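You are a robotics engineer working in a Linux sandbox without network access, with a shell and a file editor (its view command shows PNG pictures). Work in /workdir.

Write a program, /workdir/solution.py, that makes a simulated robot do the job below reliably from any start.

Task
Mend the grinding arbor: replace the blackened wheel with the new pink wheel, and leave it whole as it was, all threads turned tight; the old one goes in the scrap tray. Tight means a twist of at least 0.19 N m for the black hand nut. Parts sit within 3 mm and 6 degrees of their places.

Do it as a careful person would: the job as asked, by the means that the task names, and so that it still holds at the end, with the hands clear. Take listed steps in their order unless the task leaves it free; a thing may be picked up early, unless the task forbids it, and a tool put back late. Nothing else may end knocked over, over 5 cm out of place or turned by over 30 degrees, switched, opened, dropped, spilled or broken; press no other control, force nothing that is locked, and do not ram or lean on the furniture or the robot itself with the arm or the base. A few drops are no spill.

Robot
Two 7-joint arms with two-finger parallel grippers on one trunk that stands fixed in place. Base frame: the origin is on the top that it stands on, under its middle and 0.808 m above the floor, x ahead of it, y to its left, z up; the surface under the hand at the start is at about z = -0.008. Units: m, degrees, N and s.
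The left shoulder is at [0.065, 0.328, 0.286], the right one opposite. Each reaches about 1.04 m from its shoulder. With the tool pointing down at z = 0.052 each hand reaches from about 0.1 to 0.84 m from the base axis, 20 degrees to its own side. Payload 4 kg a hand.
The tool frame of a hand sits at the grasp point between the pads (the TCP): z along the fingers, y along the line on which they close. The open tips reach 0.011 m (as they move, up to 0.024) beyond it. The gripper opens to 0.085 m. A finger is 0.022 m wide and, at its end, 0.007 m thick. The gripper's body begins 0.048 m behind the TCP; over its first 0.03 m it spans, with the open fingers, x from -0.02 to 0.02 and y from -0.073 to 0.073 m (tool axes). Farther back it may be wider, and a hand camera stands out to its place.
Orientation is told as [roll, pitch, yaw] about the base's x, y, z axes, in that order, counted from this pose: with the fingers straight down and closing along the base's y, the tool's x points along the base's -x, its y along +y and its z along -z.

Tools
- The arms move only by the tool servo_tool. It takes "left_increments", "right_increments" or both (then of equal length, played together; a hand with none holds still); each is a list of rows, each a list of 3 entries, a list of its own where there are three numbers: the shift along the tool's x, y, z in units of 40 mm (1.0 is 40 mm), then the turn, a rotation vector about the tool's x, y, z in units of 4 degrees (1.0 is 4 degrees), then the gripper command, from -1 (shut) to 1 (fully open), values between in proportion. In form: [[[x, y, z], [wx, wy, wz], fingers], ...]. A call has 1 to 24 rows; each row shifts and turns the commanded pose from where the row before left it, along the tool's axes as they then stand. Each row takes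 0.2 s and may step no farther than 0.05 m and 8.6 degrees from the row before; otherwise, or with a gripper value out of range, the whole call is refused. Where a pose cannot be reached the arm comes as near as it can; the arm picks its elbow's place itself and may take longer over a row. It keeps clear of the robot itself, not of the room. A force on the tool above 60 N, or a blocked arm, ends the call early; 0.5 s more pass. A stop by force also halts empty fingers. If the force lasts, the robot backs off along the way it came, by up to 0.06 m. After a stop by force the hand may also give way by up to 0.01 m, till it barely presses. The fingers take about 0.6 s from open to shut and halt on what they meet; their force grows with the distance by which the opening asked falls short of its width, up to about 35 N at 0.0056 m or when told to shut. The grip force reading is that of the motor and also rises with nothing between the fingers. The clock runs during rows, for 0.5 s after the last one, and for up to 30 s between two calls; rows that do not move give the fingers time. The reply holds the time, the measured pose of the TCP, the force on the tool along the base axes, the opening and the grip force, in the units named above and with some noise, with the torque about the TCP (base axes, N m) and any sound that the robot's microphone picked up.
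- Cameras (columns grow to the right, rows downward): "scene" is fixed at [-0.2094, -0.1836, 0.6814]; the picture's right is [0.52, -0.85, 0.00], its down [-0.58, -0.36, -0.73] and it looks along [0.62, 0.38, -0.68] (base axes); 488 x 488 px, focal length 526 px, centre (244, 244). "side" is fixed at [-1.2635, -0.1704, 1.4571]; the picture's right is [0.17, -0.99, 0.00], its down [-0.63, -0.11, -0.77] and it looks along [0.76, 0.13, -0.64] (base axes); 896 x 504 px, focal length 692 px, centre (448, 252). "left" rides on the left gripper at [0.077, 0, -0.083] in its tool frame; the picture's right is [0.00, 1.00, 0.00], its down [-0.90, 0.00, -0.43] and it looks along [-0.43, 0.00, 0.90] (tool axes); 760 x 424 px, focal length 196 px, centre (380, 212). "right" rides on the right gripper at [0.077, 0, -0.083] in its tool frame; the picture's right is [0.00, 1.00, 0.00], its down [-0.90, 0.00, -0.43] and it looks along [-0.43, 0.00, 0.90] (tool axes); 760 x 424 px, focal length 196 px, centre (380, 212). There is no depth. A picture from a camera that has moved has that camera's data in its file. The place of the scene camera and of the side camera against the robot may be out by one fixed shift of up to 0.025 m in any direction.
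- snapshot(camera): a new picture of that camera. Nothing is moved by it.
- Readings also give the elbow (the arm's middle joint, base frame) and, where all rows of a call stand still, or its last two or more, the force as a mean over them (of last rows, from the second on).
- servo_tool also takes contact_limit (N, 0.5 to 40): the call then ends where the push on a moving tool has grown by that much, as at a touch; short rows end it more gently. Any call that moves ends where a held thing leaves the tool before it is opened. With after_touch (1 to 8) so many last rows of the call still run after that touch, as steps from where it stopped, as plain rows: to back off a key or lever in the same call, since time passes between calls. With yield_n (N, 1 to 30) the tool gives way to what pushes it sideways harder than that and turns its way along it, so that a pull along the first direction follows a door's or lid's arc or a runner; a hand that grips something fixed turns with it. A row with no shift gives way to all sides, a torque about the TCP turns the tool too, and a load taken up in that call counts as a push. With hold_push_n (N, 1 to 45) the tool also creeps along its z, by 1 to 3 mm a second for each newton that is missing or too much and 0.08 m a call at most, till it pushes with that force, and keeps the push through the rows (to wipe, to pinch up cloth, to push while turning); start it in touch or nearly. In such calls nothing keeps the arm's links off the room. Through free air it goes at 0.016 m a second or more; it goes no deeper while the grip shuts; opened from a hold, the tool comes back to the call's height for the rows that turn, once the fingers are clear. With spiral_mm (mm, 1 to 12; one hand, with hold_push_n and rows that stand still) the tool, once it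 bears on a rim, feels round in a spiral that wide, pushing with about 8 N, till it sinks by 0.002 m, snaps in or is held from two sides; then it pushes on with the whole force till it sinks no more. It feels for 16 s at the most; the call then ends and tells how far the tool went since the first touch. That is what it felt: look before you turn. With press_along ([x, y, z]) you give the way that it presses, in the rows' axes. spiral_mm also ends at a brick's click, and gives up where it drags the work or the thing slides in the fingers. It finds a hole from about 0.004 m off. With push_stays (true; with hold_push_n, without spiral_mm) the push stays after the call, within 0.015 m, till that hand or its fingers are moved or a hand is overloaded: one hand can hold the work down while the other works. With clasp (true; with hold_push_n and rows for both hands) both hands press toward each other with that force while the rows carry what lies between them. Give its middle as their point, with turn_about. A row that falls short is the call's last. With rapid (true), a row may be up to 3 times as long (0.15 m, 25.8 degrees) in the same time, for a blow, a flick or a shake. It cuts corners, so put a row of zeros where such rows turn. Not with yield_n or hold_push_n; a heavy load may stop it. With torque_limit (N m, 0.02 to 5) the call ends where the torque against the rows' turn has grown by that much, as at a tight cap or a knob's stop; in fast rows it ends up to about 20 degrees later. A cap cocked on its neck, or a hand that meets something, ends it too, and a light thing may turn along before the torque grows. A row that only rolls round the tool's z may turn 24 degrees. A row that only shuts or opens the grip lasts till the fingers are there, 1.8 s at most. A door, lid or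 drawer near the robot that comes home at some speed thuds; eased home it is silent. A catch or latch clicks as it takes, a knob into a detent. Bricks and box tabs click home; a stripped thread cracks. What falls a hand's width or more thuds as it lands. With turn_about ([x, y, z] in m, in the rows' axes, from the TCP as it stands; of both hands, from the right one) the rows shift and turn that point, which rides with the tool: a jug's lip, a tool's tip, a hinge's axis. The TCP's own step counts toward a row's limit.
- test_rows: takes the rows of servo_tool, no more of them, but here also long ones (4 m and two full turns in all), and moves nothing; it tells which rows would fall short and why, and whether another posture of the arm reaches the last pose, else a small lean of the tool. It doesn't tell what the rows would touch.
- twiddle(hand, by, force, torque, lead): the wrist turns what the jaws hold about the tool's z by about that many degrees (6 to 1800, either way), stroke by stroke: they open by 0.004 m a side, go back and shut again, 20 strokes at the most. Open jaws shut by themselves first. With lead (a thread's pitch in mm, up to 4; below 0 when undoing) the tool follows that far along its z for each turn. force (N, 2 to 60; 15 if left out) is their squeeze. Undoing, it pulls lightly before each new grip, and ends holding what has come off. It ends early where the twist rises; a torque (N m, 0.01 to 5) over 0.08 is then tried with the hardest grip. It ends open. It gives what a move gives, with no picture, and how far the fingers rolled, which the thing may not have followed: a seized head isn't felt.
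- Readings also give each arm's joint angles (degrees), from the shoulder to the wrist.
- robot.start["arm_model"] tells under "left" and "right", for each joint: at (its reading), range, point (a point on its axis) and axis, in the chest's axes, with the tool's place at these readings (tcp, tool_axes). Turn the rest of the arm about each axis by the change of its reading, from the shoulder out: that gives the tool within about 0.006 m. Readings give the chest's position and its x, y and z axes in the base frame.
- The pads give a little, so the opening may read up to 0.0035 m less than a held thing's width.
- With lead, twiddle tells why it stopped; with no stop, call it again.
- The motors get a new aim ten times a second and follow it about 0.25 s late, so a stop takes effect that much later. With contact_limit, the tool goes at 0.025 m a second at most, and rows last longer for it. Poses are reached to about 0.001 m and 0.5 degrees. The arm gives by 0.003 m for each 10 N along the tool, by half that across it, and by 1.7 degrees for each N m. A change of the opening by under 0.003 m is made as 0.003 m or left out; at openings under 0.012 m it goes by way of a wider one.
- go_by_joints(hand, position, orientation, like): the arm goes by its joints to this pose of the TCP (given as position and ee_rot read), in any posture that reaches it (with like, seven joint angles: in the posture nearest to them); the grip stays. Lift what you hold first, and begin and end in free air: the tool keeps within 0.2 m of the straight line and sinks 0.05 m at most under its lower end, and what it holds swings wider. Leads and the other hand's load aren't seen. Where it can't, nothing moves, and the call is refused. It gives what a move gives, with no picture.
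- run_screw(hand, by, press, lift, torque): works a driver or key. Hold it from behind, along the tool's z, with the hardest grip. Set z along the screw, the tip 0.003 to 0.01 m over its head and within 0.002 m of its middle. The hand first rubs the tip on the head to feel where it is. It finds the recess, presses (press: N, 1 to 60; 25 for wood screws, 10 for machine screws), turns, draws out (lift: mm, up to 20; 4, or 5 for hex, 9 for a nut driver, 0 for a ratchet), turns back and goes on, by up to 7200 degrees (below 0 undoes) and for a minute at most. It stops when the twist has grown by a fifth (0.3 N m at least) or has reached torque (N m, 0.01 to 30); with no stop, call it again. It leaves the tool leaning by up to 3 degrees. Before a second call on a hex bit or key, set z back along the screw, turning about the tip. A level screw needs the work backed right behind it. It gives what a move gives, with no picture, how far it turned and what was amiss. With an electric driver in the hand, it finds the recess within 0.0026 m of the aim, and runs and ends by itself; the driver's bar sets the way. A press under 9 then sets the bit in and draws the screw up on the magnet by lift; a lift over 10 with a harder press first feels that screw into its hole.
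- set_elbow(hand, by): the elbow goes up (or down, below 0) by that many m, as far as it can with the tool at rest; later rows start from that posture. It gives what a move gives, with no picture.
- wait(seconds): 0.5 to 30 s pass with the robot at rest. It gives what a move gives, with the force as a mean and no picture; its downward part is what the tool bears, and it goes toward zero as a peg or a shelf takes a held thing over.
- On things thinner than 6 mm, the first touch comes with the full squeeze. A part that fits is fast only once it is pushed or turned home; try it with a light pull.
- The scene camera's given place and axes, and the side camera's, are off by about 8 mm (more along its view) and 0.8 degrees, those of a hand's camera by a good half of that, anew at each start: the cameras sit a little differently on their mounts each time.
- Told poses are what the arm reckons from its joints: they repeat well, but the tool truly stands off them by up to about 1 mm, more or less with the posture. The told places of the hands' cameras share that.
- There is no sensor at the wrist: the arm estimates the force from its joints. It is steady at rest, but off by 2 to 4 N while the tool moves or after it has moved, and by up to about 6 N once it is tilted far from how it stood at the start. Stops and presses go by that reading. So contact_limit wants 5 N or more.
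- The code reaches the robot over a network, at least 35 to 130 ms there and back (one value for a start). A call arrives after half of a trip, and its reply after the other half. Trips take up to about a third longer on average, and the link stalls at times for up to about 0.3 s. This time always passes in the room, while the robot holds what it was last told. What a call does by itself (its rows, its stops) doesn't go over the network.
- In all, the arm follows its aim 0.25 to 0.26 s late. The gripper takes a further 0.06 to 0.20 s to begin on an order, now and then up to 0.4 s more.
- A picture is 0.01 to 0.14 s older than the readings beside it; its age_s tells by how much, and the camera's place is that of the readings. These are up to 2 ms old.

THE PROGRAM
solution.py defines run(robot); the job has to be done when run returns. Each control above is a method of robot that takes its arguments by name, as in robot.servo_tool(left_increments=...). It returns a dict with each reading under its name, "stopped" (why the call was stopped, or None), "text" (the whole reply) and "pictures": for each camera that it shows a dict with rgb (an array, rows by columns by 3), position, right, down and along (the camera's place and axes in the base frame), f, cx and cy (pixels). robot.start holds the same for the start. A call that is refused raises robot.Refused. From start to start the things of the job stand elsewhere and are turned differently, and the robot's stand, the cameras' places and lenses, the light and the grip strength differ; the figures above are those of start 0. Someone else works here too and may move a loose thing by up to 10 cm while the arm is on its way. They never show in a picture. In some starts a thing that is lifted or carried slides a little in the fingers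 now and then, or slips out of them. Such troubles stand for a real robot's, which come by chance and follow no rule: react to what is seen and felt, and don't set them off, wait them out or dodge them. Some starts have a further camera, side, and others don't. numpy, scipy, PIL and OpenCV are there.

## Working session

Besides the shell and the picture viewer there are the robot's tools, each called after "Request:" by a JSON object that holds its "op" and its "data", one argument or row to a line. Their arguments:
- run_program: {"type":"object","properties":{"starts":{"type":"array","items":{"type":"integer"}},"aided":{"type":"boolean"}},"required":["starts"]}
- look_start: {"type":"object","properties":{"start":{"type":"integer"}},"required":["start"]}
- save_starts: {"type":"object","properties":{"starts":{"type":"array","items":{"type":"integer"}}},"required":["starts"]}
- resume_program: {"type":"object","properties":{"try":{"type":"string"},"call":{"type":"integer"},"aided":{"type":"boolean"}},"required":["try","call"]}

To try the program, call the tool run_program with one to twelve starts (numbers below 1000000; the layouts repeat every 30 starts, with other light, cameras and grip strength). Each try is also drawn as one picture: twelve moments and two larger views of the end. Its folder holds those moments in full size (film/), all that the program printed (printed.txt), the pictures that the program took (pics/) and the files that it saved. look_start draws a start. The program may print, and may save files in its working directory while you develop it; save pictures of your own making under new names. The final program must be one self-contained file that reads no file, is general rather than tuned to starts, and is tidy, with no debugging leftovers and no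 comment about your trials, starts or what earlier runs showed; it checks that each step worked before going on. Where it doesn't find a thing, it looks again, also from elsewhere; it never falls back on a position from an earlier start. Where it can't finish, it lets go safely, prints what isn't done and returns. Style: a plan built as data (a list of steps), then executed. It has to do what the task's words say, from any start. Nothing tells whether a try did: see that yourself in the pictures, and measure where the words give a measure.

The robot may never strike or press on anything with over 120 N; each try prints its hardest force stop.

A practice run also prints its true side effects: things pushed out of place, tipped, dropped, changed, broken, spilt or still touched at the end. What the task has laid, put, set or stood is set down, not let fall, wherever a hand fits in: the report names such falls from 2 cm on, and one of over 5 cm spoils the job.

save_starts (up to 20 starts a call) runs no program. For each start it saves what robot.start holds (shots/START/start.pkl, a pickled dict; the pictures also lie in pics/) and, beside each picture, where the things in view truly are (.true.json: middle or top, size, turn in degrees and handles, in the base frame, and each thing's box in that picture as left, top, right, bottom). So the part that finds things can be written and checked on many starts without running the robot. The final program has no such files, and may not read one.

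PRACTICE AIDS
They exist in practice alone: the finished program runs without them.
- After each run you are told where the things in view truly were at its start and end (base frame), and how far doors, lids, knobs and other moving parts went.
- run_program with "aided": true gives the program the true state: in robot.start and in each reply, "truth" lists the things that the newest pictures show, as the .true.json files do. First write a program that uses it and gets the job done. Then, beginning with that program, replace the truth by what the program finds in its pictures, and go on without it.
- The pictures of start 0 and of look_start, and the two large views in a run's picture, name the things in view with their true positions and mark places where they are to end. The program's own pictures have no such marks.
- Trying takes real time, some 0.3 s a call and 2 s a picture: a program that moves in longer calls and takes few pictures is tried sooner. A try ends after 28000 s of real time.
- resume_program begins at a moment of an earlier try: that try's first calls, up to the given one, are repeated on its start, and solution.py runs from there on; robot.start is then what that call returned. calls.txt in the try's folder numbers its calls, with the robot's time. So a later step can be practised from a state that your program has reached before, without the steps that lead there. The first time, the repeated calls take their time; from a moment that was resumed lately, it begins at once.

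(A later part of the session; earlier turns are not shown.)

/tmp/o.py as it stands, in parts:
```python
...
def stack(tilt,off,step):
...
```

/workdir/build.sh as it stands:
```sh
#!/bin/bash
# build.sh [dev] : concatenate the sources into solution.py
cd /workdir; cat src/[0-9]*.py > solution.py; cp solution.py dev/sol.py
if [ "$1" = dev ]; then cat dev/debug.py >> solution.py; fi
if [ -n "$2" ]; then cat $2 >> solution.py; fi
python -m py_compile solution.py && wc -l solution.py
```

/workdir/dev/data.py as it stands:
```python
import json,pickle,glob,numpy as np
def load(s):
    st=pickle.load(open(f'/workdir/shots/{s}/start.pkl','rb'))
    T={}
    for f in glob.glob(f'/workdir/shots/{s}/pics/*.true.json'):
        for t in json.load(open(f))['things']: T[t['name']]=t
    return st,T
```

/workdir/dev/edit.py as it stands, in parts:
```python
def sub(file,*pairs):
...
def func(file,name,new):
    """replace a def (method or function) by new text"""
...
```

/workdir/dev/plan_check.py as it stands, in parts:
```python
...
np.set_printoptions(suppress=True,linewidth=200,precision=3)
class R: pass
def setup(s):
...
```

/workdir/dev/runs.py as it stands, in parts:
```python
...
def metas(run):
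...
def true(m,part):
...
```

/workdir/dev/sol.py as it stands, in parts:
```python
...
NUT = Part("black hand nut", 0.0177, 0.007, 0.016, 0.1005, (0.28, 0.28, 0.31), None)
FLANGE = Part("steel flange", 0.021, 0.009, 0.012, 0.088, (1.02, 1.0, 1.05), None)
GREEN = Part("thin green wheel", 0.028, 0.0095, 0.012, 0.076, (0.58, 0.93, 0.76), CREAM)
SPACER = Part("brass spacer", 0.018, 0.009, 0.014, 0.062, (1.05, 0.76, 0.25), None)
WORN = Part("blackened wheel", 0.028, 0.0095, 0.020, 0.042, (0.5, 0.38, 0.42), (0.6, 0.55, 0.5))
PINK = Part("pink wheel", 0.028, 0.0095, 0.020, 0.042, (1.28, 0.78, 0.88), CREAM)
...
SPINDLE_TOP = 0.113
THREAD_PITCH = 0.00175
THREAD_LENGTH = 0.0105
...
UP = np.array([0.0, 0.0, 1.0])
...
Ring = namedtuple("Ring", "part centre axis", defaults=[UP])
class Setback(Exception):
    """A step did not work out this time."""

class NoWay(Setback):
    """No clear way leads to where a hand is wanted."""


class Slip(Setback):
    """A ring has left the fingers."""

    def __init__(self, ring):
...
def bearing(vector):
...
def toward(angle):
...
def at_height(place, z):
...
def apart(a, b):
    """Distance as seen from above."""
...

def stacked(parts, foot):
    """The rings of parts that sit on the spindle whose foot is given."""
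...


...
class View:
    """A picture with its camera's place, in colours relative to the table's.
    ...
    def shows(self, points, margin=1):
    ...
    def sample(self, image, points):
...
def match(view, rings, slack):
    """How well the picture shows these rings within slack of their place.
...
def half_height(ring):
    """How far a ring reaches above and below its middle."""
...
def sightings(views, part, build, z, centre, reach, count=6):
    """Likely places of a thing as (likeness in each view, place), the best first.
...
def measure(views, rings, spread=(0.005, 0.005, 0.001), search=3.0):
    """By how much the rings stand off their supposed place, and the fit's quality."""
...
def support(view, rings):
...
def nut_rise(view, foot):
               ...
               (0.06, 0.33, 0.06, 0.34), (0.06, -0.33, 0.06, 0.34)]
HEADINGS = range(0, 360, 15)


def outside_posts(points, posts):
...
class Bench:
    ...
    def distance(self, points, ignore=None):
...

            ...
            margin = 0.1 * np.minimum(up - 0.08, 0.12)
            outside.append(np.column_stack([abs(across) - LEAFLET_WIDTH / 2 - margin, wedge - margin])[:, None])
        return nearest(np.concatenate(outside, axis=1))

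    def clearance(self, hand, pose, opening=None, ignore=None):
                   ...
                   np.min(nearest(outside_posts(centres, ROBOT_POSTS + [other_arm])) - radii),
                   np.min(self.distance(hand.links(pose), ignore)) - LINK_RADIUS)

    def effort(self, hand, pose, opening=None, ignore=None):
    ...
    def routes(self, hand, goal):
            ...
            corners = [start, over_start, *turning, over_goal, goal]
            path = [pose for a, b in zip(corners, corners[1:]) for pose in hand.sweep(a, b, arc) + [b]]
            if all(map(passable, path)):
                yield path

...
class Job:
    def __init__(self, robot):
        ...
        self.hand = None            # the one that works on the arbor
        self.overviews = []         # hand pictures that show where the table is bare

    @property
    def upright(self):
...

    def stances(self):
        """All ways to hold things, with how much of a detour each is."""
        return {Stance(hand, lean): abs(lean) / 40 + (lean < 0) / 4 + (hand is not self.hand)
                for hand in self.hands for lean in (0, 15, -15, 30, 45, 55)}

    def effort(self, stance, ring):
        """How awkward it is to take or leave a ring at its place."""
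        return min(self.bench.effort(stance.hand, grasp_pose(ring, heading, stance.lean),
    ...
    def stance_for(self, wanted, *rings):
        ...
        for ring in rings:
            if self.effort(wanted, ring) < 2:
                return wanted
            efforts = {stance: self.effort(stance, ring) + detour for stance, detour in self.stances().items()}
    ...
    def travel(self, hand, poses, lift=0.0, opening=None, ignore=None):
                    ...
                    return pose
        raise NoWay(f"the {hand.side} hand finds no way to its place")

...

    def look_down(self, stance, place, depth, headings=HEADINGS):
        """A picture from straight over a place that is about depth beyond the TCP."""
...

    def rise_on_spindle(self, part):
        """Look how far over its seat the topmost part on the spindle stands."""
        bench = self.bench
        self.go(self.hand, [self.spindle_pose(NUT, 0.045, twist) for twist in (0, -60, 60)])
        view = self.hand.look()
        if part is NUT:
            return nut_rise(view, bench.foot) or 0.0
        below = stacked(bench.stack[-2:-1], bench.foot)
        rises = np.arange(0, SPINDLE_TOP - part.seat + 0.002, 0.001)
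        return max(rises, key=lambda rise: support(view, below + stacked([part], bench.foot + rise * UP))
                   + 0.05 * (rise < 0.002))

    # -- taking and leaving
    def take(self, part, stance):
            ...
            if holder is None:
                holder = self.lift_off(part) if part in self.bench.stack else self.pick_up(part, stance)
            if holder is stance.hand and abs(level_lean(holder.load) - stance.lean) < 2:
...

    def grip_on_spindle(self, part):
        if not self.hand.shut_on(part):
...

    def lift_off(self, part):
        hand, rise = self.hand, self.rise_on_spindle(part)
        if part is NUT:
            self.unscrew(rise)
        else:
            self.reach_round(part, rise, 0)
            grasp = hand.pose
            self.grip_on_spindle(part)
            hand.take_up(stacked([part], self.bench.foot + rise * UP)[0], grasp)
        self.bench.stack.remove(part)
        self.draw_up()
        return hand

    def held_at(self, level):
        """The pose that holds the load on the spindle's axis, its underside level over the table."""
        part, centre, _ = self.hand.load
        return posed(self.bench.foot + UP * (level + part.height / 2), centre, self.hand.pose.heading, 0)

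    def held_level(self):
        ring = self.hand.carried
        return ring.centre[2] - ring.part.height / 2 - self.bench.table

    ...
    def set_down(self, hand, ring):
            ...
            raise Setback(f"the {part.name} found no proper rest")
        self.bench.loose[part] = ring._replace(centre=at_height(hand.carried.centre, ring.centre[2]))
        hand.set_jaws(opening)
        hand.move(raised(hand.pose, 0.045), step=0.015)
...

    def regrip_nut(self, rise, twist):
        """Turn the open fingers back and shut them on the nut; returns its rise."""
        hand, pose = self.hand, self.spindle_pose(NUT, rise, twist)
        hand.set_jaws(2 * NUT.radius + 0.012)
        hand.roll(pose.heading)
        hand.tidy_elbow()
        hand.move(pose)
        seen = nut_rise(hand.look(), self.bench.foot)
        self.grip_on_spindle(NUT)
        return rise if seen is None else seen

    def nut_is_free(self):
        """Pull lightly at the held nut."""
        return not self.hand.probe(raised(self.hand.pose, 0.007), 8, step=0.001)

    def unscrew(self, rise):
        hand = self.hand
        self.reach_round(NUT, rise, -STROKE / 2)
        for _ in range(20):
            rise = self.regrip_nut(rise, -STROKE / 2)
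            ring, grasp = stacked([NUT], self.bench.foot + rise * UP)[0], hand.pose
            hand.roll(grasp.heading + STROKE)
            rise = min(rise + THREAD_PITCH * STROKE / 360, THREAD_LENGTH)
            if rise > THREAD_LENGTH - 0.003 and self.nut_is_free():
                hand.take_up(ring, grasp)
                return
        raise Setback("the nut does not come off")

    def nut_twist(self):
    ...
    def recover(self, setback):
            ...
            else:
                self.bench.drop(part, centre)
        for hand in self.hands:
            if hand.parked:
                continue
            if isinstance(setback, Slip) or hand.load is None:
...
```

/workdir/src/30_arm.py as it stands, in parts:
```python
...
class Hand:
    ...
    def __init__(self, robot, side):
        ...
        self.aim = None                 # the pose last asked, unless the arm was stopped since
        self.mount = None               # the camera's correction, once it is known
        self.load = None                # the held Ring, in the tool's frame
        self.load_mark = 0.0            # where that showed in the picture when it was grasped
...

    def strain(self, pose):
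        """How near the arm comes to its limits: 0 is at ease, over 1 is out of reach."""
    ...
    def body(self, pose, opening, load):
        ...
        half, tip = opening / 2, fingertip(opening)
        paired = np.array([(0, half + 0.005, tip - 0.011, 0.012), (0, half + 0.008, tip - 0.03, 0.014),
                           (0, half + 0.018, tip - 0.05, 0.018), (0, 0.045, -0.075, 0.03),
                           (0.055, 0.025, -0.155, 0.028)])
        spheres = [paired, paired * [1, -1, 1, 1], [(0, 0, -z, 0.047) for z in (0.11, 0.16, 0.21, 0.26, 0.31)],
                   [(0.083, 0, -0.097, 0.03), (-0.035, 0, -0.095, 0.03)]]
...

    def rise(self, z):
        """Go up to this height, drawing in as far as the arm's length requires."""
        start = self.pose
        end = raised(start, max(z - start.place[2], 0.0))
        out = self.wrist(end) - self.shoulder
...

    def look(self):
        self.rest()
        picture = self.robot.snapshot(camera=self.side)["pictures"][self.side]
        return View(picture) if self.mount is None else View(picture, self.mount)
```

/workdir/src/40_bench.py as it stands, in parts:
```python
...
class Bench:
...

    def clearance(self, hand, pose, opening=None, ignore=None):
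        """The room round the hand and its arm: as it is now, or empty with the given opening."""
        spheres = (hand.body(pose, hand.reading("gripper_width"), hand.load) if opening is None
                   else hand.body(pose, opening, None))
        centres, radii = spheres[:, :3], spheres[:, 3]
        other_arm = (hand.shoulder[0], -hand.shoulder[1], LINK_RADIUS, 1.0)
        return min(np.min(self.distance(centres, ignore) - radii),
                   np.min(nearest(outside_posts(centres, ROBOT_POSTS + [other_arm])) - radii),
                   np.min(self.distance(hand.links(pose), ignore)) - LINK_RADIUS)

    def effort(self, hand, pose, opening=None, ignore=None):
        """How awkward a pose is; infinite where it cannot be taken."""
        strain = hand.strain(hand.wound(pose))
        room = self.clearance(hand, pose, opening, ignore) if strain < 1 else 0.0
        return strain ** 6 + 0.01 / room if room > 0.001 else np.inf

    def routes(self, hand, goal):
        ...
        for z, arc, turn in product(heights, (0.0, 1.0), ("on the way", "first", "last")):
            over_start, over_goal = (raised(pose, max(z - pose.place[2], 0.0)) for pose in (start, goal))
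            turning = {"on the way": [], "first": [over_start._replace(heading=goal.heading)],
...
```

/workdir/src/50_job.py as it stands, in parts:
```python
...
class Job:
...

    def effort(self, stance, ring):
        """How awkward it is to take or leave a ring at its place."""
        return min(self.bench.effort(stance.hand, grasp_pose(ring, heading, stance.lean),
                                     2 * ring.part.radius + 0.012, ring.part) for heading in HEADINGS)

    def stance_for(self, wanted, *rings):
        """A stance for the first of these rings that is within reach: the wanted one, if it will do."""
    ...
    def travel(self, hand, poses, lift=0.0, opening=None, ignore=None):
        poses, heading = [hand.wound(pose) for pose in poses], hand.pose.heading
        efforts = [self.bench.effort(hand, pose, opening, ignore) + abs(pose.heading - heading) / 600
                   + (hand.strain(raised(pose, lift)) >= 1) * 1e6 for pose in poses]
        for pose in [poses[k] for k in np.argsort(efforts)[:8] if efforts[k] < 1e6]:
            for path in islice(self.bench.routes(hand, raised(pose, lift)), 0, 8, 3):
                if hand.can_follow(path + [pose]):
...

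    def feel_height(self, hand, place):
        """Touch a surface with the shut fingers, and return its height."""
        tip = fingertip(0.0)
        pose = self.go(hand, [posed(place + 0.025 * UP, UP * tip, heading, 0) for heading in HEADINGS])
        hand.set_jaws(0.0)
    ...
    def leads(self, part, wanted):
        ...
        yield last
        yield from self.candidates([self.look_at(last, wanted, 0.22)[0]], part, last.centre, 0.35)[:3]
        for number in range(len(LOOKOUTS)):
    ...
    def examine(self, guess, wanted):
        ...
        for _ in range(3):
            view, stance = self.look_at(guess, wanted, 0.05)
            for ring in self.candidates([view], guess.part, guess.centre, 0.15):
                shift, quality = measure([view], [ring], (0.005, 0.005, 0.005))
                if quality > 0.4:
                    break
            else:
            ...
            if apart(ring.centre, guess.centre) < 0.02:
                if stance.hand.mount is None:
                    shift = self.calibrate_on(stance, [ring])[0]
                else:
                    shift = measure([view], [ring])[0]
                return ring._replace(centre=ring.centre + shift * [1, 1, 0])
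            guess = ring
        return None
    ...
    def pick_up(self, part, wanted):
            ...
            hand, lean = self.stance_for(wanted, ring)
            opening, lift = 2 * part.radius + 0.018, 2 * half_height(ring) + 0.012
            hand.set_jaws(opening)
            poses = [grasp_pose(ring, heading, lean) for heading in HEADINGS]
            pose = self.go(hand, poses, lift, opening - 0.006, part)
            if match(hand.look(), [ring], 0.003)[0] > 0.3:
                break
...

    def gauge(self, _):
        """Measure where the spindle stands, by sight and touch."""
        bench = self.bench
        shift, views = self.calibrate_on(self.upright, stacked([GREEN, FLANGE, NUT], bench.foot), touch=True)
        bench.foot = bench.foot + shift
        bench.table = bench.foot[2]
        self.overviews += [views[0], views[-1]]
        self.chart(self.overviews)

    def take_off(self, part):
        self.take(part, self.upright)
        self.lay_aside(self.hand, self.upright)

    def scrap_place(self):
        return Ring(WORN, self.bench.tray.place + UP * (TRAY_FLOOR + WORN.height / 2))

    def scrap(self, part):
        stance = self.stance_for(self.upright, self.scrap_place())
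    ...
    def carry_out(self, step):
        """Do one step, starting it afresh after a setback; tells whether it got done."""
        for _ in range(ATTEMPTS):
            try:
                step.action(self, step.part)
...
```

```bash
cd /workdir/dev && python - <<'EOF'
from edit import *
sub('00','''class NoWay(Setback):
    """No clear way leads to where a hand is wanted."""
''','''class NoWay(Setback):
    """No clear way leads to where a hand is wanted, leaning as it is meant to."""

    def __init__(self, hand, lean):
        super().__init__(f"the {hand.side} hand finds no way to its place")
        self.stance = (hand, lean)
''','''def stacked(parts, foot):''','''def top_face(ring):
    """A ring's upper face, as a ring without height."""
    return Ring(ring.part._replace(height=1e-4), ring.centre + ring.axis * ring.part.height / 2, ring.axis)


def stacked(parts, foot):''')
func('50','rise_on_spindle','''
    def rise_on_spindle(self, part):
        """Look how far over its seat the topmost part on the spindle stands."""
        foot = self.bench.foot
        self.go(self.hand, [self.spindle_pose(NUT, 0.045, twist) for twist in (0, -60, 60)])
        view = self.hand.look()
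        if part is NUT:
            return nut_rise(view, foot) or 0.0
        return max(np.arange(0, SPINDLE_TOP - part.seat + 0.002, 0.001),
                   key=lambda rise: support(view, [top_face(*stacked([part], foot + rise * UP))])
                   + 0.08 * (rise < 0.001))
''')
func('50','lift_off','''
    def lift_off(self, part):
        """Take the topmost part from the spindle: from where it is seen, or else from its seat."""
        hand, bench, seen = self.hand, self.bench, self.rise_on_spindle(part)
        for rise in [seen, 0.0] if seen > 0.003 else [seen]:
            self.reach_round(part, rise, -STROKE / 2 if part is NUT else 0)
            grasp = hand.pose
            if hand.shut_on(part):
                break
            hand.set_jaws(2 * part.radius + 0.012)
        else:
            bench.stack.remove(part)
            bench.drop(part, bench.foot)
            raise Setback(f"the {part.name} is not on the spindle")
        if part is NUT:
            rise, grasp = self.unscrew(rise)
        bench.stack.remove(part)
        hand.take_up(*stacked([part], bench.foot + rise * UP), grasp)
        self.draw_up()
        return hand
''')
func('50','grip_on_spindle','')
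func('50','regrip_nut','''
    def regrip_nut(self, rise, twist):
        """Turn the open fingers back and shut them on the nut; returns its rise."""
        hand, pose = self.hand, self.spindle_pose(NUT, rise, twist)
        hand.set_jaws(2 * NUT.radius + 0.012)
        hand.roll(pose.heading)
        hand.tidy_elbow()
        hand.move(pose)
        seen = nut_rise(hand.look(), self.bench.foot)
        if not hand.shut_on(NUT):
            raise Setback("the fingers missed the nut")
        return rise if seen is None else seen
''')
func('50','unscrew','''
    def unscrew(self, rise):
        """Turn the gripped nut till it comes free; returns its rise and the pose at the last grip."""
        hand = self.hand
        for _ in range(20):
            grasp = hand.pose
            hand.roll(grasp.heading + STROKE)
            risen = min(rise + THREAD_PITCH * STROKE / 360, THREAD_LENGTH)
            if risen > THREAD_LENGTH - 0.003 and self.nut_is_free():
                return rise, grasp
            rise = self.regrip_nut(risen, -STROKE / 2)
        raise Setback("the nut does not come off")
''')
func('50','look_down','''
    def look_down(self, stance, place, height):
        """A picture of a place from above, with the TCP about height over it.

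        A leaning hand looks between its fingers, unless it holds something there.
        """
        hand, lean = stance.hand, np.radians(stance.lean)
        offset = max(CAMERA_OFFSET - 0.135 * np.tan(lean), 0.0) if hand.load is None else CAMERA_OFFSET
        depth = (height + offset * np.sin(lean)) / np.cos(lean)
        self.go(hand, [posed(place, [offset, 0, depth + more], heading, stance.lean)
                       for more in (0, 0.04, 0.1) for heading in HEADINGS])
        return hand.look()
''')
func('50','stances','''
    def stances(self):
        """All ways to hold things, with how much of a detour each is."""
        return {Stance(hand, lean): abs(lean) / 40 + (lean < 0) / 4 + (hand is not self.hand)
                + 2 * self.dead_ends.count((hand, lean))
                for hand in self.hands for lean in (0, 15, -15, 30, 45, 55)}
''')
sub('50','''            if self.effort(wanted, ring) < 2:
''','''            if self.effort(wanted, ring) < 2 and wanted not in self.dead_ends:
''','''        raise NoWay(f"the {hand.side} hand finds no way to its place")''','''        raise NoWay(hand, poses[0].lean)''',
'''        self.overviews = []         # hand pictures that show where the table is bare
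''','''        self.overviews = []         # hand pictures that show where the table is bare
        self.dead_ends = []         # stances that found no way since a part was last set down
''','''        self.bench.loose[part] = ring._replace(centre=at_height(hand.carried.centre, ring.centre[2]))
''','''        self.bench.loose[part] = ring._replace(centre=at_height(hand.carried.centre, ring.centre[2]))
''','''                self.bench.drop(part, centre)
        for hand in self.hands:''','''                self.bench.drop(part, centre)
        if isinstance(setback, NoWay):
            self.dead_ends.append(setback.stance)
        for hand in self.hands:''')
sub('40','''                   np.min(self.distance(hand.links(pose), ignore)) - LINK_RADIUS)
''','''                   np.min(self.distance(hand.links(pose), ignore)) - LINK_RADIUS,
                   np.inf if np.min(centres[:, 2] - radii) > self.table - 0.003 else -1.0)
''','''            outside.append(np.column_stack([abs(across) - LEAFLET_WIDTH / 2 - margin, wedge - margin])[:, None])
''','''            outside.append(np.column_stack([abs(across) - LEAFLET_WIDTH / 2 - margin, wedge - margin])[:, None])
            outside.append(np.column_stack([BENCH_DEPTH - back, np.zeros_like(back)])[:, None])
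''','''HEADINGS = range(0, 360, 15)
''','''HEADINGS = range(0, 360, 15)
BENCH_DEPTH = 0.40          # behind the leaflet's foot; farther back there may be a wall
''','''            path = [pose for a, b in zip(corners, corners[1:]) for pose in hand.sweep(a, b, arc) + [b]]
''','''            path = [pose for a, b in zip(corners, corners[1:])
                    for pose in hand.sweep(a, b, arc, 0.018 if b is goal else 0.035) + [b]]
''')
EOF
cd /workdir && ./build.sh && cat > dev/dry.py <<'EOF'
"""Kinematic dry run of the planner on all layouts, with things moved at random."""
import sys,time; sys.path.insert(0,'/workdir/dev')
import sol; from sol import *
from plan_check import setup
from multiprocessing import Pool
def trial(a):
    s,seed=a; rng=np.random.default_rng(seed*100+s); job=setup(s if s!=15 else 9); b=job.bench; log=[]
    def jitter(place,rad,ignore=None):
        for _ in range(50):
            p=place+toward(rng.uniform(0,360))*rng.uniform(0.03,0.1)
            if b.distance(at_height(p,b.table+.005)[None],ignore)[0]>rad and apart(p,(0,0))>0.07+rad and min(apart(p,(.06,.33)),apart(p,(.06,-.33)))>0.06+rad: return p
        return place
    if seed:
        b.leaflet=Placement(b.leaflet.place+rng.normal(0,0.008,3)*[1,1,0],b.leaflet.yaw+rng.normal(0,3))
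        if rng.random()<0.7: b.drop(PINK,jitter(b.loose[PINK].centre,0.04,PINK))
        if rng.random()<0.5:
            t=b.tray; b.tray=Placement(t.place+5,t.yaw); b.tray=Placement(jitter(t.place,0.09),t.yaw)
    note=f"pink {b.loose[PINK].centre[:2].round(2)} tray {b.tray.place[:2].round(2)}"
    Hand.pose=property(lambda h:h._p); Hand.axes=property(lambda h:tool_axes(h._p.heading,h._p.lean)); Hand.contorted=False
    def reading(h,n): return h._p.place if n=='position' else (2*h.load.part.radius if h.load else h.opening)
    Hand.reading=reading; Hand.can_follow=lambda h,p:True
    def setp(h,p): h._p=p
    Hand.follow=lambda h,ps:setp(h,ps[-1]); Hand.tidy_elbow=Hand.rest=Hand.look=lambda h:None
    def unfold(h,p): log.append('unfold'); setp(h,h.wound(p))
    Hand.unfold=unfold; Hand.rise=lambda h,z:None; Hand.sight_load=lambda h:0
    Hand.roll=lambda h,hd,**k:setp(h,h._p._replace(heading=hd)); Hand.play=lambda *a,**k:True
    def probe(h,pose,force,step=0):
        setp(h,h.wound(pose))
        if h.load:
            r=h.carried; floor=b.table+(r.part.seat if apart(r.centre,b.foot)<0.01 else 0); under=r.centre[2]-r.part.height/2
            if under<floor: setp(h,raised(h._p,floor-under)); return True
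        return False
    Hand.probe=probe
    def shut(h,part): h.opening=0; log.append(f'{part.name.split()[-2][:3]}:{h.side[0]}{h._p.lean}'); return True
    Hand.shut_on=shut
    sol.match=lambda *a:(1,np.zeros(3)); sol.measure=lambda *a:(np.zeros(3),1); sol.calibrate=lambda *a:(np.zeros(6),np.zeros(3),1)
    sol.support=lambda *a:0; sol.nut_rise=lambda *a:0; sol.find_tray=lambda *a:(1,b.tray)
    sol.tray_cover=lambda *a:float(WORN in b.loose and apart(b.loose[WORN].centre,b.tray.place)<0.03)
    sol.bare_table=lambda v,g:(apart(g,b.foot)<0.2)|((in_frame(b.leaflet,g)[...,1]>in_frame(b.leaflet,b.foot)[1]-0.2)&(g[...,0]>0.1))
    job.overviews=[None]; job.chart=lambda v:[]; job.overview=lambda n:[]; job.feel_height=lambda h,p:p[2]
    job.candidates=lambda v,part,near,reach:[b.loose[part]]; job.unscrew=lambda rise:(0.0,job.hand.pose)
    job.nut_is_free=lambda:False; job.nut_twist=lambda:1
    for h in job.hands: h._p=h.wound(lookout(h,0))
    rec=job.recover
    def recover(e): log.append(f'!!{e}'); rec(e)
    job.recover=recover; sol.print=lambda *a:None
    t=time.process_time()
    for st in PLAN:
        if st.action is Job.tighten: continue
        ok=job.carry_out(st); job.overviews=[None]
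        if not ok: log.append('FAILED '+st.words); break
    plain=job.hand.side[0]+'0'
    log=[l for l in log if not l.endswith(':'+plain)]
    return (s,seed,ok,any(l.startswith(('!!','unf')) for l in log),f"{s}/{seed} {plain} {note} {' '.join(dict.fromkeys(log))} {time.process_time()-t:.0f}s")
if __name__=='__main__':
    seeds=eval(sys.argv[1]); R=Pool(8).map(trial,[(s,k) for k in seeds for s in range(30)],1)
    for r in R:
        if r[3] or (len(sys.argv)>2 and ':' in r[4]): print(r[4][:260])
    print(sum(r[2] for r in R),'of',len(R),'ok; troubled',sum(r[3] for r in R))
EOF
nproc; OMP_NUM_THREADS=1 python dev/dry.py "[0]" all
```

```text
1594 solution.py
2multiprocessing.pool.RemoteTraceback: 
"""
Traceback (most recent call last):
  File "/workdir/dev/sol.py", line 1546, in carry_out
    step.action(self, step.part)
    ~~~~~~~~~~~^^^^^^^^^^^^^^^^^
  File "/workdir/dev/sol.py", line 1457, in gauge
    shift, views = self.calibrate_on(self.upright, stacked([GREEN, FLANGE, NUT], bench.foot), touch=True)
                   ~~~~~~~~~~~~~~~~~^^^^^^^^^^^^^^^^^^^^^^^^^^^^^^^^^^^^^^^^^^^^^^^^^^^^^^^^^^^^^^^^^^^^^
  File "/workdir/dev/sol.py", line 1129, in calibrate_on
    raise Setback(f"the {hand.side} hand cannot look at the {rings[-1].part.name} from all round")
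sol.Setback: the left hand cannot look at the black hand nut from all round

During handling of the above exception, another exception occurred:

Traceback (most recent call last):
  File "/workdir/dev/dry.py", line 50, in trial
    ok=job.carry_out(st); job.overviews=[None]
  File "/workdir/dev/sol.py", line 1548, in carry_out
    except (Setback, self.robot.Refused) as setback:
                     ^^^^^^^^^^^^^^^^^^
AttributeError: 'R' object has no attribute 'Refused'
"""

The above exception was the direct cause of the following exception:

Traceback (most recent call last):
  File "/workdir/dev/dry.py", line 56, in <module>
    seeds=eval(sys.argv[1]); R=Pool(8).map(trial,[(s,k) for k in seeds for s in range(30)],1)
                               ~~~~~~~~~~~^^^^^^^^^^^^^^^^^^^^^^^^^^^^^^^^^^^^^^^^^^^^^^^^^^^
AttributeError: 'R' object has no attribute 'Refused'
```

```bash
cd /workdir && sed -i 's/^class R: pass/class R:\n    class Refused(Exception): pass/' dev/plan_check.py && sed -i 's/Pool(8)/Pool(2)/' dev/dry.py && time OMP_NUM_THREADS=1 python dev/dry.py "[0]" all
```

```text
0/0 l0 pink [0.48 0.35] tray [ 0.22 -0.07] han:l0.0 ste:l0.0 gre:l0.0 bra:l0.0 bla:l0.0 2s
1/0 r0 pink [ 0.66 -0.08] tray [0.26 0.03] han:r0.0 ste:r0.0 gre:r0.0 bra:r0.0 bla:r0.0 !!the right hand finds no way to its place FAILED take the hands away 2s
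2/0 r0 pink [0.83 0.14] tray [ 0.37 -0.08] han:r0.0 ste:r0.0 gre:r0.0 bra:r0.0 bla:r0.0 pin:r45 !!the right hand finds no way to its place FAILED take the hands away 2s
3/0 l0 pink [0.84 0.06] tray [0.2  0.02] !!the left hand cannot look at the black hand nut from all round FAILED measure the arbor 0s
4/0 r0 pink [0.2  0.18] tray [ 0.24 -0.22] han:r0.0 ste:r0.0 gre:r0.0 bra:r0.0 bla:r0.0 unfold bla:l0 3s
5/0 r0 pink [ 0.63 -0.1 ] tray [0.33 0.  ] han:r0.0 ste:r0.0 gre:r0.0 bra:r0.0 bla:r0.0 !!the right hand finds no way to its place FAILED take the hands away 2s
6/0 r0 pink [0.33 0.28] tray [ 0.19 -0.09] han:r0.0 ste:r0.0 gre:r0.0 bra:r0.0 bla:r0.0 2s
7/0 l0 pink [0.52 0.39] tray [0.21 0.17] han:l0.0 ste:l0.0 gre:l0.0 bra:l0.0 bla:l0.0 unfold bla:r0 3s
8/0 l0 pink [0.94 0.1 ] tray [0.26 0.02] han:l0.0 ste:l0.0 gre:l0.0 bra:l0.0 bla:l0.0 pin:l45 2s
9/0 l0 pink [0.79 0.08] tray [0.36 0.07] !!the left hand cannot look at the black hand nut from all round FAILED measure the arbor 0s
10/0 l0 pink [0.66 0.12] tray [0.3  0.01] !!the left hand cannot look at the black hand nut from all round FAILED measure the arbor 0s
11/0 r0 pink [ 0.35 -0.01] tray [ 0.72 -0.02] !!the right hand cannot look at the black hand nut from all round FAILED measure the arbor 0s
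12/0 l0 pink [ 0.75 -0.02] tray [ 0.36 -0.05] han:l0.0 ste:l0.0 gre:l0.0 bra:l0.0 bla:l0.0 pin:l15 3s
13/0 r0 pink [0.28 0.06] tray [ 0.72 -0.03] !!the right hand cannot look at the black hand nut from all round FAILED measure the arbor 0s
14/0 l0 pink [0.67 0.02] tray [ 0.34 -0.01] !!the left hand cannot look at the black hand nut from all round FAILED measure the arbor 0s
15/0 l0 pink [0.79 0.08] tray [0.36 0.07] !!the left hand cannot look at the black hand nut from all round FAILED measure the arbor 0s
16/0 r0 pink [ 0.25 -0.02] tray [ 0.6 -0.1] !!the right hand cannot look at the black hand nut from all round FAILED measure the arbor 0s
17/0 l0 pink [0.27 0.06] tray [0.64 0.08] han:l0.0 ste:l0.0 gre:l0.0 bra:l0.0 bla:l0.0 !!the left hand finds no way to its place FAILED take the hands away 2s
18/0 l0 pink [0.32 0.21] tray [ 0.13 -0.18] han:l0.0 ste:l0.0 gre:l0.0 bra:l0.0 bla:l0.0 2s
19/0 l0 pink [0.17 0.32] tray [ 0.31 -0.18] han:l0.0 ste:l0.0 gre:l0.0 bra:l0.0 bla:l0.0 unfold !!the right hand cannot look at the pink wheel from all round FAILED put on the pink wheel 2s
20/0 l0 pink [0.1  0.23] tray [ 0.17 -0.18] han:l0.0 ste:l0.0 gre:l0.0 bra:l0.0 bla:l0.0 unfold !!the right hand cannot look at the pink wheel from all round FAILED put on the pink wheel 16s
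21/0 r0 pink [ 0.22 -0.04] tray [ 0.63 -0.01] !!the right hand cannot look at the black hand nut from all round FAILED measure the arbor 0s
22/0 r0 pink [0.18 0.18] tray [ 0.22 -0.15] han:r0.0 ste:r0.0 gre:r0.0 bra:r0.0 bla:r0.0 bla:l0 3s
23/0 l0 pink [0.62 0.04] tray [0.25 0.03] !!the left hand cannot look at the black hand nut from all round FAILED measure the arbor 0s
24/0 l0 pink [ 0.68 -0.02] tray [ 0.28 -0.04] !!the left hand cannot look at the black hand nut from all round FAILED measure the arbor 0s
25/0 l0 pink [0.64 0.11] tray [0.37 0.03] !!the left hand cannot look at the black hand nut from all round FAILED measure the arbor 0s
26/0 r0 pink [0.27 0.32] tray [ 0.18 -0.06] han:r0.0 ste:r0.0 gre:r0.0 bra:r0.0 bla:r0.0 2s
27/0 l0 pink [ 0.18 -0.18] tray [0.6  0.03] han:l0.0 ste:l0.0 gre:l0.0 bra:l0.0 bla:l0.0 2s
28/0 r0 pink [0.2  0.23] tray [ 0.31 -0.16] han:r0.0 ste:r0.0 gre:r0.0 bra:r0.0 bla:r0.0 2s
29/0 r0 pink [ 0.57 -0.07] tray [0.8  0.01] !!the right hand cannot look at the black hand nut from all round FAILED measure the arbor 0s
11 of 30 ok; troubled 21
real	0m30.978s
user	0m55.215s
sys	0m0.136s
```

```bash
cd /workdir/dev && python - <<'EOF'
from edit import *
sub('40','''            outside.append(np.column_stack([BENCH_DEPTH - back, np.zeros_like(back)])[:, None])
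''','')
func('40','clearance','''
    def clearance(self, hand, pose, opening=None, ignore=None):
        """The room round the hand and its arm: as it is now, or empty with the given opening."""
        spheres = (hand.body(pose, hand.reading("gripper_width"), hand.load) if opening is None
                   else hand.body(pose, opening, None))
        centres, radii = spheres[:, :3], spheres[:, 3]
        other_arm = (hand.shoulder[0], -hand.shoulder[1], LINK_RADIUS, 1.0)
        rooms = [self.distance(centres, ignore) - radii,
                 self.distance(hand.links(pose), ignore) - LINK_RADIUS,
                 nearest(outside_posts(centres, ROBOT_POSTS + [other_arm])) - radii]
        if self.leaflet is not None:
            rooms.append(BENCH_DEPTH - in_frame(self.leaflet, centres)[:, 1] - radii)
        # The fingers may come right down to the table, so it counts only once it is touched.
        over_table = centres[:, 2] - radii - self.table + 0.003
        return np.concatenate(rooms + [over_table[over_table < 0]]).min()
''')
EOF
cd /workdir && ./build.sh && sed -i 's/{h._p.lean}/{h._p.lean+0:.0f}/' dev/dry.py && time OMP_NUM_THREADS=1 python dev/dry.py "[0]" all
```

```text
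1597 solution.py
2/0 r0 pink [0.83 0.14] tray [ 0.37 -0.08] pin:r45 2s
3/0 l0 pink [0.84 0.06] tray [0.2  0.02] pin:l30 2s
4/0 r0 pink [0.2  0.18] tray [ 0.24 -0.22] unfold bla:l0 3s
7/0 l0 pink [0.52 0.39] tray [0.21 0.17] unfold bla:r0 3s
8/0 l0 pink [0.94 0.1 ] tray [0.26 0.02] pin:l45 3s
9/0 l0 pink [0.79 0.08] tray [0.36 0.07] pin:l15 3s
11/0 r0 pink [ 0.35 -0.01] tray [ 0.72 -0.02] bla:r15 3s
12/0 l0 pink [ 0.75 -0.02] tray [ 0.36 -0.05] pin:l15 3s
13/0 r0 pink [0.28 0.06] tray [ 0.72 -0.03] bla:r15 3s
15/0 l0 pink [0.79 0.08] tray [0.36 0.07] pin:l15 3s
19/0 l0 pink [0.17 0.32] tray [ 0.31 -0.18] unfold !!the right hand cannot look at the pink wheel from all round FAILED put on the pink wheel 2s
20/0 l0 pink [0.1  0.23] tray [ 0.17 -0.18] unfold !!the right hand cannot look at the pink wheel from all round FAILED put on the pink wheel 18s
22/0 r0 pink [0.18 0.18] tray [ 0.22 -0.15] bla:l0 3s
24/0 l0 pink [ 0.68 -0.02] tray [ 0.28 -0.04] unfold 3s
29/0 r0 pink [ 0.57 -0.07] tray [0.8  0.01] bla:r30 unfold !!the right hand finds no way to its place FAILED put the blackened wheel in the scrap tray 2s
27 of 30 ok; troubled 6
real	0m45.293s
user	1m28.188s
sys	0m0.140s
```

```bash
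cd /workdir/dev && python - <<'EOF'
from edit import *
sub('30','''        self.mount = None               # the camera's correction, once it is known
''','''        self.mount = np.zeros(6)        # the correction of the camera's place
        self.doubt = 0.01               # how far off a place measured by that camera may be
''')
func('30','look','''
    def look(self):
        self.rest()
        return View(self.robot.snapshot(camera=self.side)["pictures"][self.side], self.mount)
''')
func('50','calibrate_on','''
    def look_all_round(self, place):
        """Pictures of a place from several sides and heights."""
        hand, views = self.hand, []
        out = bearing(place - hand.shoulder)
        for twist, offset, depth in [(-120, 0, 0.13), (-120, 1, 0.05), (-60, 0, 0.05), (0, 1, 0.05),
                                     (60, 0, 0.05), (120, 1, 0.05), (120, 0, 0.13)]:
            poses = [posed(place, [offset * CAMERA_OFFSET, 0, depth], out + twist + more, 0) for more in (-10, 10)]
            if any(np.isfinite(self.bench.effort(hand, pose)) for pose in poses):
                with suppress(NoWay):
                    self.go(hand, poses)
                    views.append(hand.look())
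        if len(views) < 3:
            raise Setback(f"the {hand.side} hand cannot look at the arbor from all round")
        return views
''')
func('50','gauge','''
    def gauge(self, _):
        """Measure, by sight and touch, where the spindle stands and how the hand's camera sits."""
        bench, hand, parts = self.bench, self.hand, [GREEN, FLANGE, NUT]
        height = NUT.seat + NUT.height
        views = self.look_all_round(bench.foot + height * UP)
        _, shift, quality = calibrate(views, stacked(parts, bench.foot))
        if quality > 0.3:
            bench.table = self.feel_height(bench.foot + shift + height * UP) - height
            bench.foot = at_height(bench.foot + shift, bench.table)
            hand.mount, shift, quality = calibrate(views, stacked(parts, bench.foot))
        if quality < 0.4:
            raise Setback(f"the arbor is not clear enough in the {hand.side} camera")
        bench.foot, hand.doubt = bench.foot + shift, 0.003
        self.overviews += [views[0], views[-1]]
        self.chart(self.overviews)
''')
sub('50','''    def feel_height(self, hand, place):
        """Touch a surface with the shut fingers, and return its height."""
        tip = fingertip(0.0)
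''','''    def feel_height(self, place):
        """Touch a surface with the shut fingers, and return its height."""
        hand, tip = self.hand, fingertip(0.0)
''','''                if stance.hand.mount is None:
                    shift = self.calibrate_on(stance, [ring])[0]
                else:
                    shift = measure([view], [ring])[0]
                return ring._replace(centre=ring.centre + shift * [1, 1, 0])
''','''                return ring._replace(centre=ring.centre + measure([view], [ring])[0] * [1, 1, 0])
''','''            view, stance = self.look_at(guess, wanted, 0.05)
''','''            view = self.look_at(guess, wanted, 0.05)
''','''                shift, quality = measure([view], [ring], (0.005, 0.005, 0.005))
                if quality > 0.4:
''','''                if measure([view], [ring], (0.005, 0.005, 0.005))[1] > 0.4:
''','[self.look_at(last, wanted, 0.22)[0]]','[self.look_at(last, wanted, 0.22)]',
'''opening, lift = 2 * part.radius + 0.018, 2 * half_height(ring) + 0.012
''','''opening = min(2 * (part.radius + hand.doubt) + 0.012, FULL_OPENING)
            lift = 2 * half_height(ring) + 0.012
''','match(hand.look(), [ring], 0.003)[0]','match(hand.look(), [ring], hand.doubt)[0]')
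func('50','look_at','''
    def look_at(self, ring, wanted, height):
        """A picture from over a ring."""
        self.bench.loose[ring.part] = ring
        stance = self.stance_for(wanted, ring, ring._replace(centre=ring.centre + 0.16 * UP))
        return self.look_down(stance, ring.centre, height)
''')
EOF
cd /workdir && ./build.sh && cd dev && cat > why.py <<'EOF'
import dry,sol,sys; from sol import *
np.set_printoptions(suppress=True,precision=3,linewidth=200)
tr=Job.travel; n=[0]
def travel(s,hand,poses,lift=0.0,opening=None,ignore=None):
    try: return tr(s,hand,poses,lift,opening,ignore)
    except NoWay:
        n[0]+=1
        if n[0]<=2:
            import traceback; print([f.name for f in traceback.extract_stack()][-6:-1],hand.side,'from',hand.pose, 'load',hand.load and hand.load.part.name)
            P=sorted((hand.wound(p) for p in poses),key=lambda p:(s.bench.effort(hand,p,opening,ignore),hand.strain(p)))
            for p in P[:3]: print('  ',p,f'effort {s.bench.effort(hand,p,opening,ignore):.2f} strain {hand.strain(p):.3f} {hand.strain(raised(p,lift)):.3f} room {s.bench.clearance(hand,p,opening,ignore):.4f} {s.bench.clearance(hand,raised(p,lift)):.4f}')
        raise
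Job.travel=travel
for a in sys.argv[1:]: n[0]=0; print(dry.trial(tuple(map(int,a.split('/'))))[4])
EOF
python why.py 19/0 20/0 29/0 4/0 24/0
```

```text
1588 solution.pyTraceback (most recent call last):
  File "/workdir/dev/why.py", line 14, in <module>
    for a in sys.argv[1:]: n[0]=0; print(dry.trial(tuple(map(int,a.split('/'))))[4])
                                         ~~~~~~~~~^^^^^^^^^^^^^^^^^^^^^^^^^^^^^^
  File "/workdir/dev/dry.py", line 50, in trial
    ok=job.carry_out(st); job.overviews=[None]
  File "/workdir/dev/sol.py", line 1540, in carry_out
    step.action(self, step.part)
    ~~~~~~~~~~~^^^^^^^^^^^^^^^^^
  File "/workdir/dev/sol.py", line 1448, in gauge
    bench.table = self.feel_height(bench.foot + shift + height * UP) - height
                  ~~~~~~~~~~~~~~~~^^^^^^^^^^^^^^^^^^^^^^^^^^^^^^^^^^
TypeError: trial.<locals>.<lambda>() missing 1 required positional argument: 'p'
```

```bash
cd /workdir/dev && sed -i 's/job.feel_height=lambda h,p/job.feel_height=lambda p/' dry.py && python why.py 19/0 20/0 29/0 4/0 24/0
```

```text
19/0 l0 pink [0.17 0.32] tray [ 0.31 -0.18] pin:r-15 2s
20/0 l0 pink [0.1  0.23] tray [ 0.17 -0.18] pin:r45 5s
['trial', 'carry_out', 'scrap', 'set_down', 'go'] right from Pose(place=array([0.552, 0.006, 0.275]), heading=np.float64(0.0), lean=30) load blackened wheel
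   Pose(place=array([0.799, 0.   , 0.027]), heading=np.float64(74.99999999999999), lean=29.999999999999996) effort 2.79 strain 0.997 1.006 room 0.0055 0.0341
   Pose(place=array([0.796, 0.003, 0.027]), heading=np.float64(30.0), lean=29.999999999999996) effort inf strain 0.696 0.706 room -0.0011 0.0283
   Pose(place=array([0.795, 0.004, 0.027]), heading=np.float64(14.999999999999986), lean=29.999999999999996) effort inf strain 0.704 0.714 room -0.0008 0.0283
['trial', 'carry_out', 'scrap', 'set_down', 'go'] right from Pose(place=array([ 0.36, -0.2 ,  0.42]), heading=np.float64(90.0), lean=0) load blackened wheel
   Pose(place=array([0.799, 0.   , 0.027]), heading=np.float64(74.99999999999999), lean=29.999999999999996) effort 2.79 strain 0.997 1.006 room 0.0055 0.0341
   Pose(place=array([0.796, 0.003, 0.027]), heading=np.float64(30.0), lean=29.999999999999996) effort inf strain 0.696 0.706 room -0.0011 0.0283
   Pose(place=array([0.795, 0.004, 0.027]), heading=np.float64(14.999999999999986), lean=29.999999999999996) effort inf strain 0.704 0.714 room -0.0008 0.0283
29/0 r0 pink [ 0.57 -0.07] tray [0.8  0.01] bla:r30 unfold !!the right hand finds no way to its place FAILED put the blackened wheel in the scrap tray 1s
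4/0 r0 pink [0.2  0.18] tray [ 0.24 -0.22] bla:l0 2s
['trial', 'carry_out', 'put_on', 'present', 'go'] left from Pose(place=array([ 0.681, -0.015,  0.049]), heading=np.float64(-30.00000000000005), lean=np.float64(0.0)) load pink wheel
   Pose(place=array([ 0.541, -0.06 ,  0.162]), heading=np.float64(-39.03551289874688), lean=0) effort 0.52 strain 0.665 0.665 room 0.0230 0.0230
24/0 l0 pink [ 0.68 -0.02] tray [ 0.28 -0.04] unfold 2s
```

```bash
cd /workdir/dev && python - <<'EOF'
from edit import *
sub('00','self.stance = (hand, lean)','self.stance = (hand, round(lean))')
sub('30','''        paired = np.array([(0, half + 0.005, tip - 0.011, 0.012), (0, half + 0.008, tip - 0.03, 0.014),
                           (0, half + 0.018, tip - 0.05, 0.018), (0, 0.045, -0.075, 0.03),
                           (0.055, 0.025, -0.155, 0.028)])
''','''        pad = [(x, half + 0.004, tip - up, 0.008) for x in (-0.005, 0.005) for up in (0.007, 0.019, 0.031)]
        paired = np.array(pad + [(0, half + 0.018, tip - 0.05, 0.018), (0, 0.045, -0.075, 0.03),
                                 (0.055, 0.025, -0.155, 0.028)])
''','''    def strain(self, pose):''','''    def lifted(self, pose, z):
        """A pose brought up to this height, and drawn in as far as the arm's length requires."""
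        high = raised(pose, max(z - pose.place[2], 0.0))
        span = max(np.linalg.norm(self.wrist(pose) - self.shoulder), 0.7)
        out = self.wrist(high) - self.shoulder
        excess = max(apart(out, (0, 0)) - np.sqrt(span ** 2 - out[2] ** 2), 0.0)
        return high._replace(place=high.place - excess * toward(bearing(out)))

    def strain(self, pose):''')
func('30','rise','''
    def rise(self, z):
        self.play(self.rows(self.sweep(self.pose, self.lifted(self.pose, z))), None)
''')
sub('40','(raised(pose, max(z - pose.place[2], 0.0)) for pose in (start, goal))','hand.lifted(start, z), hand.lifted(goal, z)')
func('40','effort','''
    def effort(self, hand, pose, lift=0.0, opening=None, ignore=None):
        """How awkward it is to come down to a pose from lift above; infinite where it cannot be done."""
        pose = hand.wound(pose)
        strain = max(hand.strain(pose), hand.strain(raised(pose, lift)))
        room = self.clearance(hand, pose, opening, ignore) if strain < 1 else 0.0
        return strain ** 6 + 0.01 / room if room > 0.001 else np.inf
''')
func('50','effort','''
    def effort(self, stance, ring):
        """How awkward it is to take or leave a ring at its place."""
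        return min(self.bench.effort(stance.hand, grasp_pose(ring, heading, stance.lean), 0.06,
                                     2 * ring.part.radius + 0.012, ring.part) for heading in HEADINGS)
''')
sub('50','''        efforts = [self.bench.effort(hand, pose, opening, ignore) + abs(pose.heading - heading) / 600
                   + (hand.strain(raised(pose, lift)) >= 1) * 1e6 for pose in poses]
        for pose in [poses[k] for k in np.argsort(efforts)[:8] if efforts[k] < 1e6]:
''','''        efforts = [self.bench.effort(hand, pose, lift, opening, ignore) + abs(pose.heading - heading) / 600
                   for pose in poses]
        for pose in [poses[k] for k in np.argsort(efforts)[:8] if np.isfinite(efforts[k])]:
''','''        self.dead_ends = []         # stances that found no way since a part was last set down
''','''        self.dead_ends = []         # stances that have found no way in the present step
''','''        """Do one step, starting it afresh after a setback; tells whether it got done."""
''','''        """Do one step, starting it afresh after a setback; tells whether it got done."""
        self.dead_ends = []
''')
EOF
cd /workdir && ./build.sh && time OMP_NUM_THREADS=1 python dev/dry.py "range(6)"
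```

```text
1592 solution.py
8/3 l0 pink [1.02 0.15] tray [0.26 0.02] !!no hand reaches the place of the pink wheel FAILED put on the pink wheel 2s
179 of 180 ok; troubled 1
real	3m36.114s
user	7m7.217s
sys	0m0.249s
```

```bash
cd /workdir/dev && cat > t_wide.py <<'EOF'
from runs import *
M=[m for m in metas('015_start39') if 'leads/overview' in m['where']]
groups=[]
for m in M:
    if m['cam']=='right': groups.append([])
    groups[-1].append(m)
def plain(v,p,part):
    smooth = cv2.GaussianBlur(v.shades, (0, 0), 1.2); light = np.maximum(smooth[..., 0], 0.05)
    pl = (np.linalg.norm(smooth[..., 1:], axis=-1) < 0.14 * light) & (light > 0.5)
    pts=np.array([at_height(p,0)+toward(a)*(part.radius+0.025) for a in range(0,360,20)])
    return np.mean((v.sample(pl.astype(np.float32),pts)>0.5)&v.shows(pts))
for g in groups[:4]:
    V=[view(m) for m in g]; print([m['cam'] for m in g])
    for part in (NUT,FLANGE,SPACER,GREEN,WORN,PINK):
        t=next((true(m,part) for m in g if true(m,part)),None)
        S=sightings(V,part,lambda p:[Ring(part,p)],g[0]['table']+part.height/2,(0.45,0),0.65)
        print('  ',part.name[:10],' | '.join(f"{'*' if t and apart(t[0],p)<0.03 else ''}{(p[:2]*100).astype(int)} {(l*100).astype(int)} p{max(plain(v,p,part) for v in V):.1f}" for l,p in S[:4]).replace('  ',' '))
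EOF
python t_wide.py
```

```text
['right', 'left', 'scene', 'side']
   black hand *[51 9] [93 91 92] p1.0 | [ 48 -22] [79 74] p1.0 | [ 75 -30] [67] p1.0 | [ 10 -36] [62] p0.9
   steel flan [51 9] [92] p1.0 | [47 -6] [72] p1.0 | [ 3 28] [69] p1.0 | [10 28] [62 50] p1.0
   brass spac [ 22 -33] [66] p0.9 | [ 45 -34] [61] p0.9 | [49 -4] [53 58] p0.6 | [ 3 -46] [57] p1.0
   thin green *[47 -6] [78 51] p0.9
   blackened  [51 9] [70] p1.0 | [59 12] [61 57] p1.0 | [10 52] [57] p0.8 | [63 52] [55] p1.0
   pink wheel *[78 8] [82 89 89] p0.9
['right', 'left', 'scene', 'side']
   black hand *[51 9] [83 93 91 92] p1.0 | [ 59 -27] [93] p0.9 | [ 48 -22] [79 74] p1.0 | [ 10 -37] [62] p1.0
   steel flan [51 9] [90] p1.0 | [ 59 -27] [87] p0.9 | [ 57 -36] [61] p1.0 | [10 29] [59 51] p1.0
   brass spac [ 22 -33] [66] p1.0 | [ 49 -57] [62] p1.0 | [ 35 -50] [61] p1.0 | [ 3 -46] [59] p1.0
   thin green *[47 -6] [68 71 55] p1.0
   blackened  [59 12] [61 57] p1.0 | [ 59 -27] [62] p0.9 | [12 0] [56 50] p1.0 | [37 41] [51] p1.0
   pink wheel *[78 8] [79 89 89] p1.0 | [ 65 -64] [62] p1.0
['right', 'left', 'scene', 'side']
   black hand *[51 9] [89 96 90 92] p1.0 | [ 48 -22] [79 74] p1.0 | [ 56 -23] [85] p1.0 | [ 72 -45] [66] p1.0
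   steel flan [ 56 -23] [83] p0.9 | [ 10 -36] [68 70] p1.0 | [11 28] [62 52] p1.0 | [ 51 -29] [58] p1.0
   brass spac [ 27 -58] [83] p1.0 | [ 22 -33] [66] p0.8 | [49 -4] [53 57] p0.7 | [ 27 -29] [58] p0.9
   thin green *[47 -6] [75 76 52] p0.9
   blackened  [ 71 -45] [64] p1.0 | [59 12] [61 57] p1.0 | [48 10] [60] p1.0 | [15 -7] [57] p1.0
   pink wheel *[77 9] [89 89] p1.0 | [ 53 -50] [59] p1.0
['right', 'left', 'scene', 'side']
   black hand *[51 9] [88 92 91 92] p1.0 | [ 48 -22] [79 74] p1.0 | [ 62 -23] [82] p1.0 | [ 82 -42] [63] p1.0
   steel flan [ 2 -28] [64 52] p1.0 | [10 28] [53 51] p1.0 | [10 36] [53] p1.0 | [ 69 -13] [53] p1.0
   brass spac [ 57 -56] [79] p1.0 | [ 22 -33] [66] p1.0 | [62 -3] [57 61] p0.8 | [49 -4] [53 58] p0.7
   thin green *[47 -6] [68 79 52] p1.0
   blackened  [59 12] [61 57] p1.0 | [45 55] [59] p1.0 | [72 11] [58] p0.9 | [ 69 -12] [55] p0.9
   pink wheel *[78 8] [66 89 89] p1.0
```

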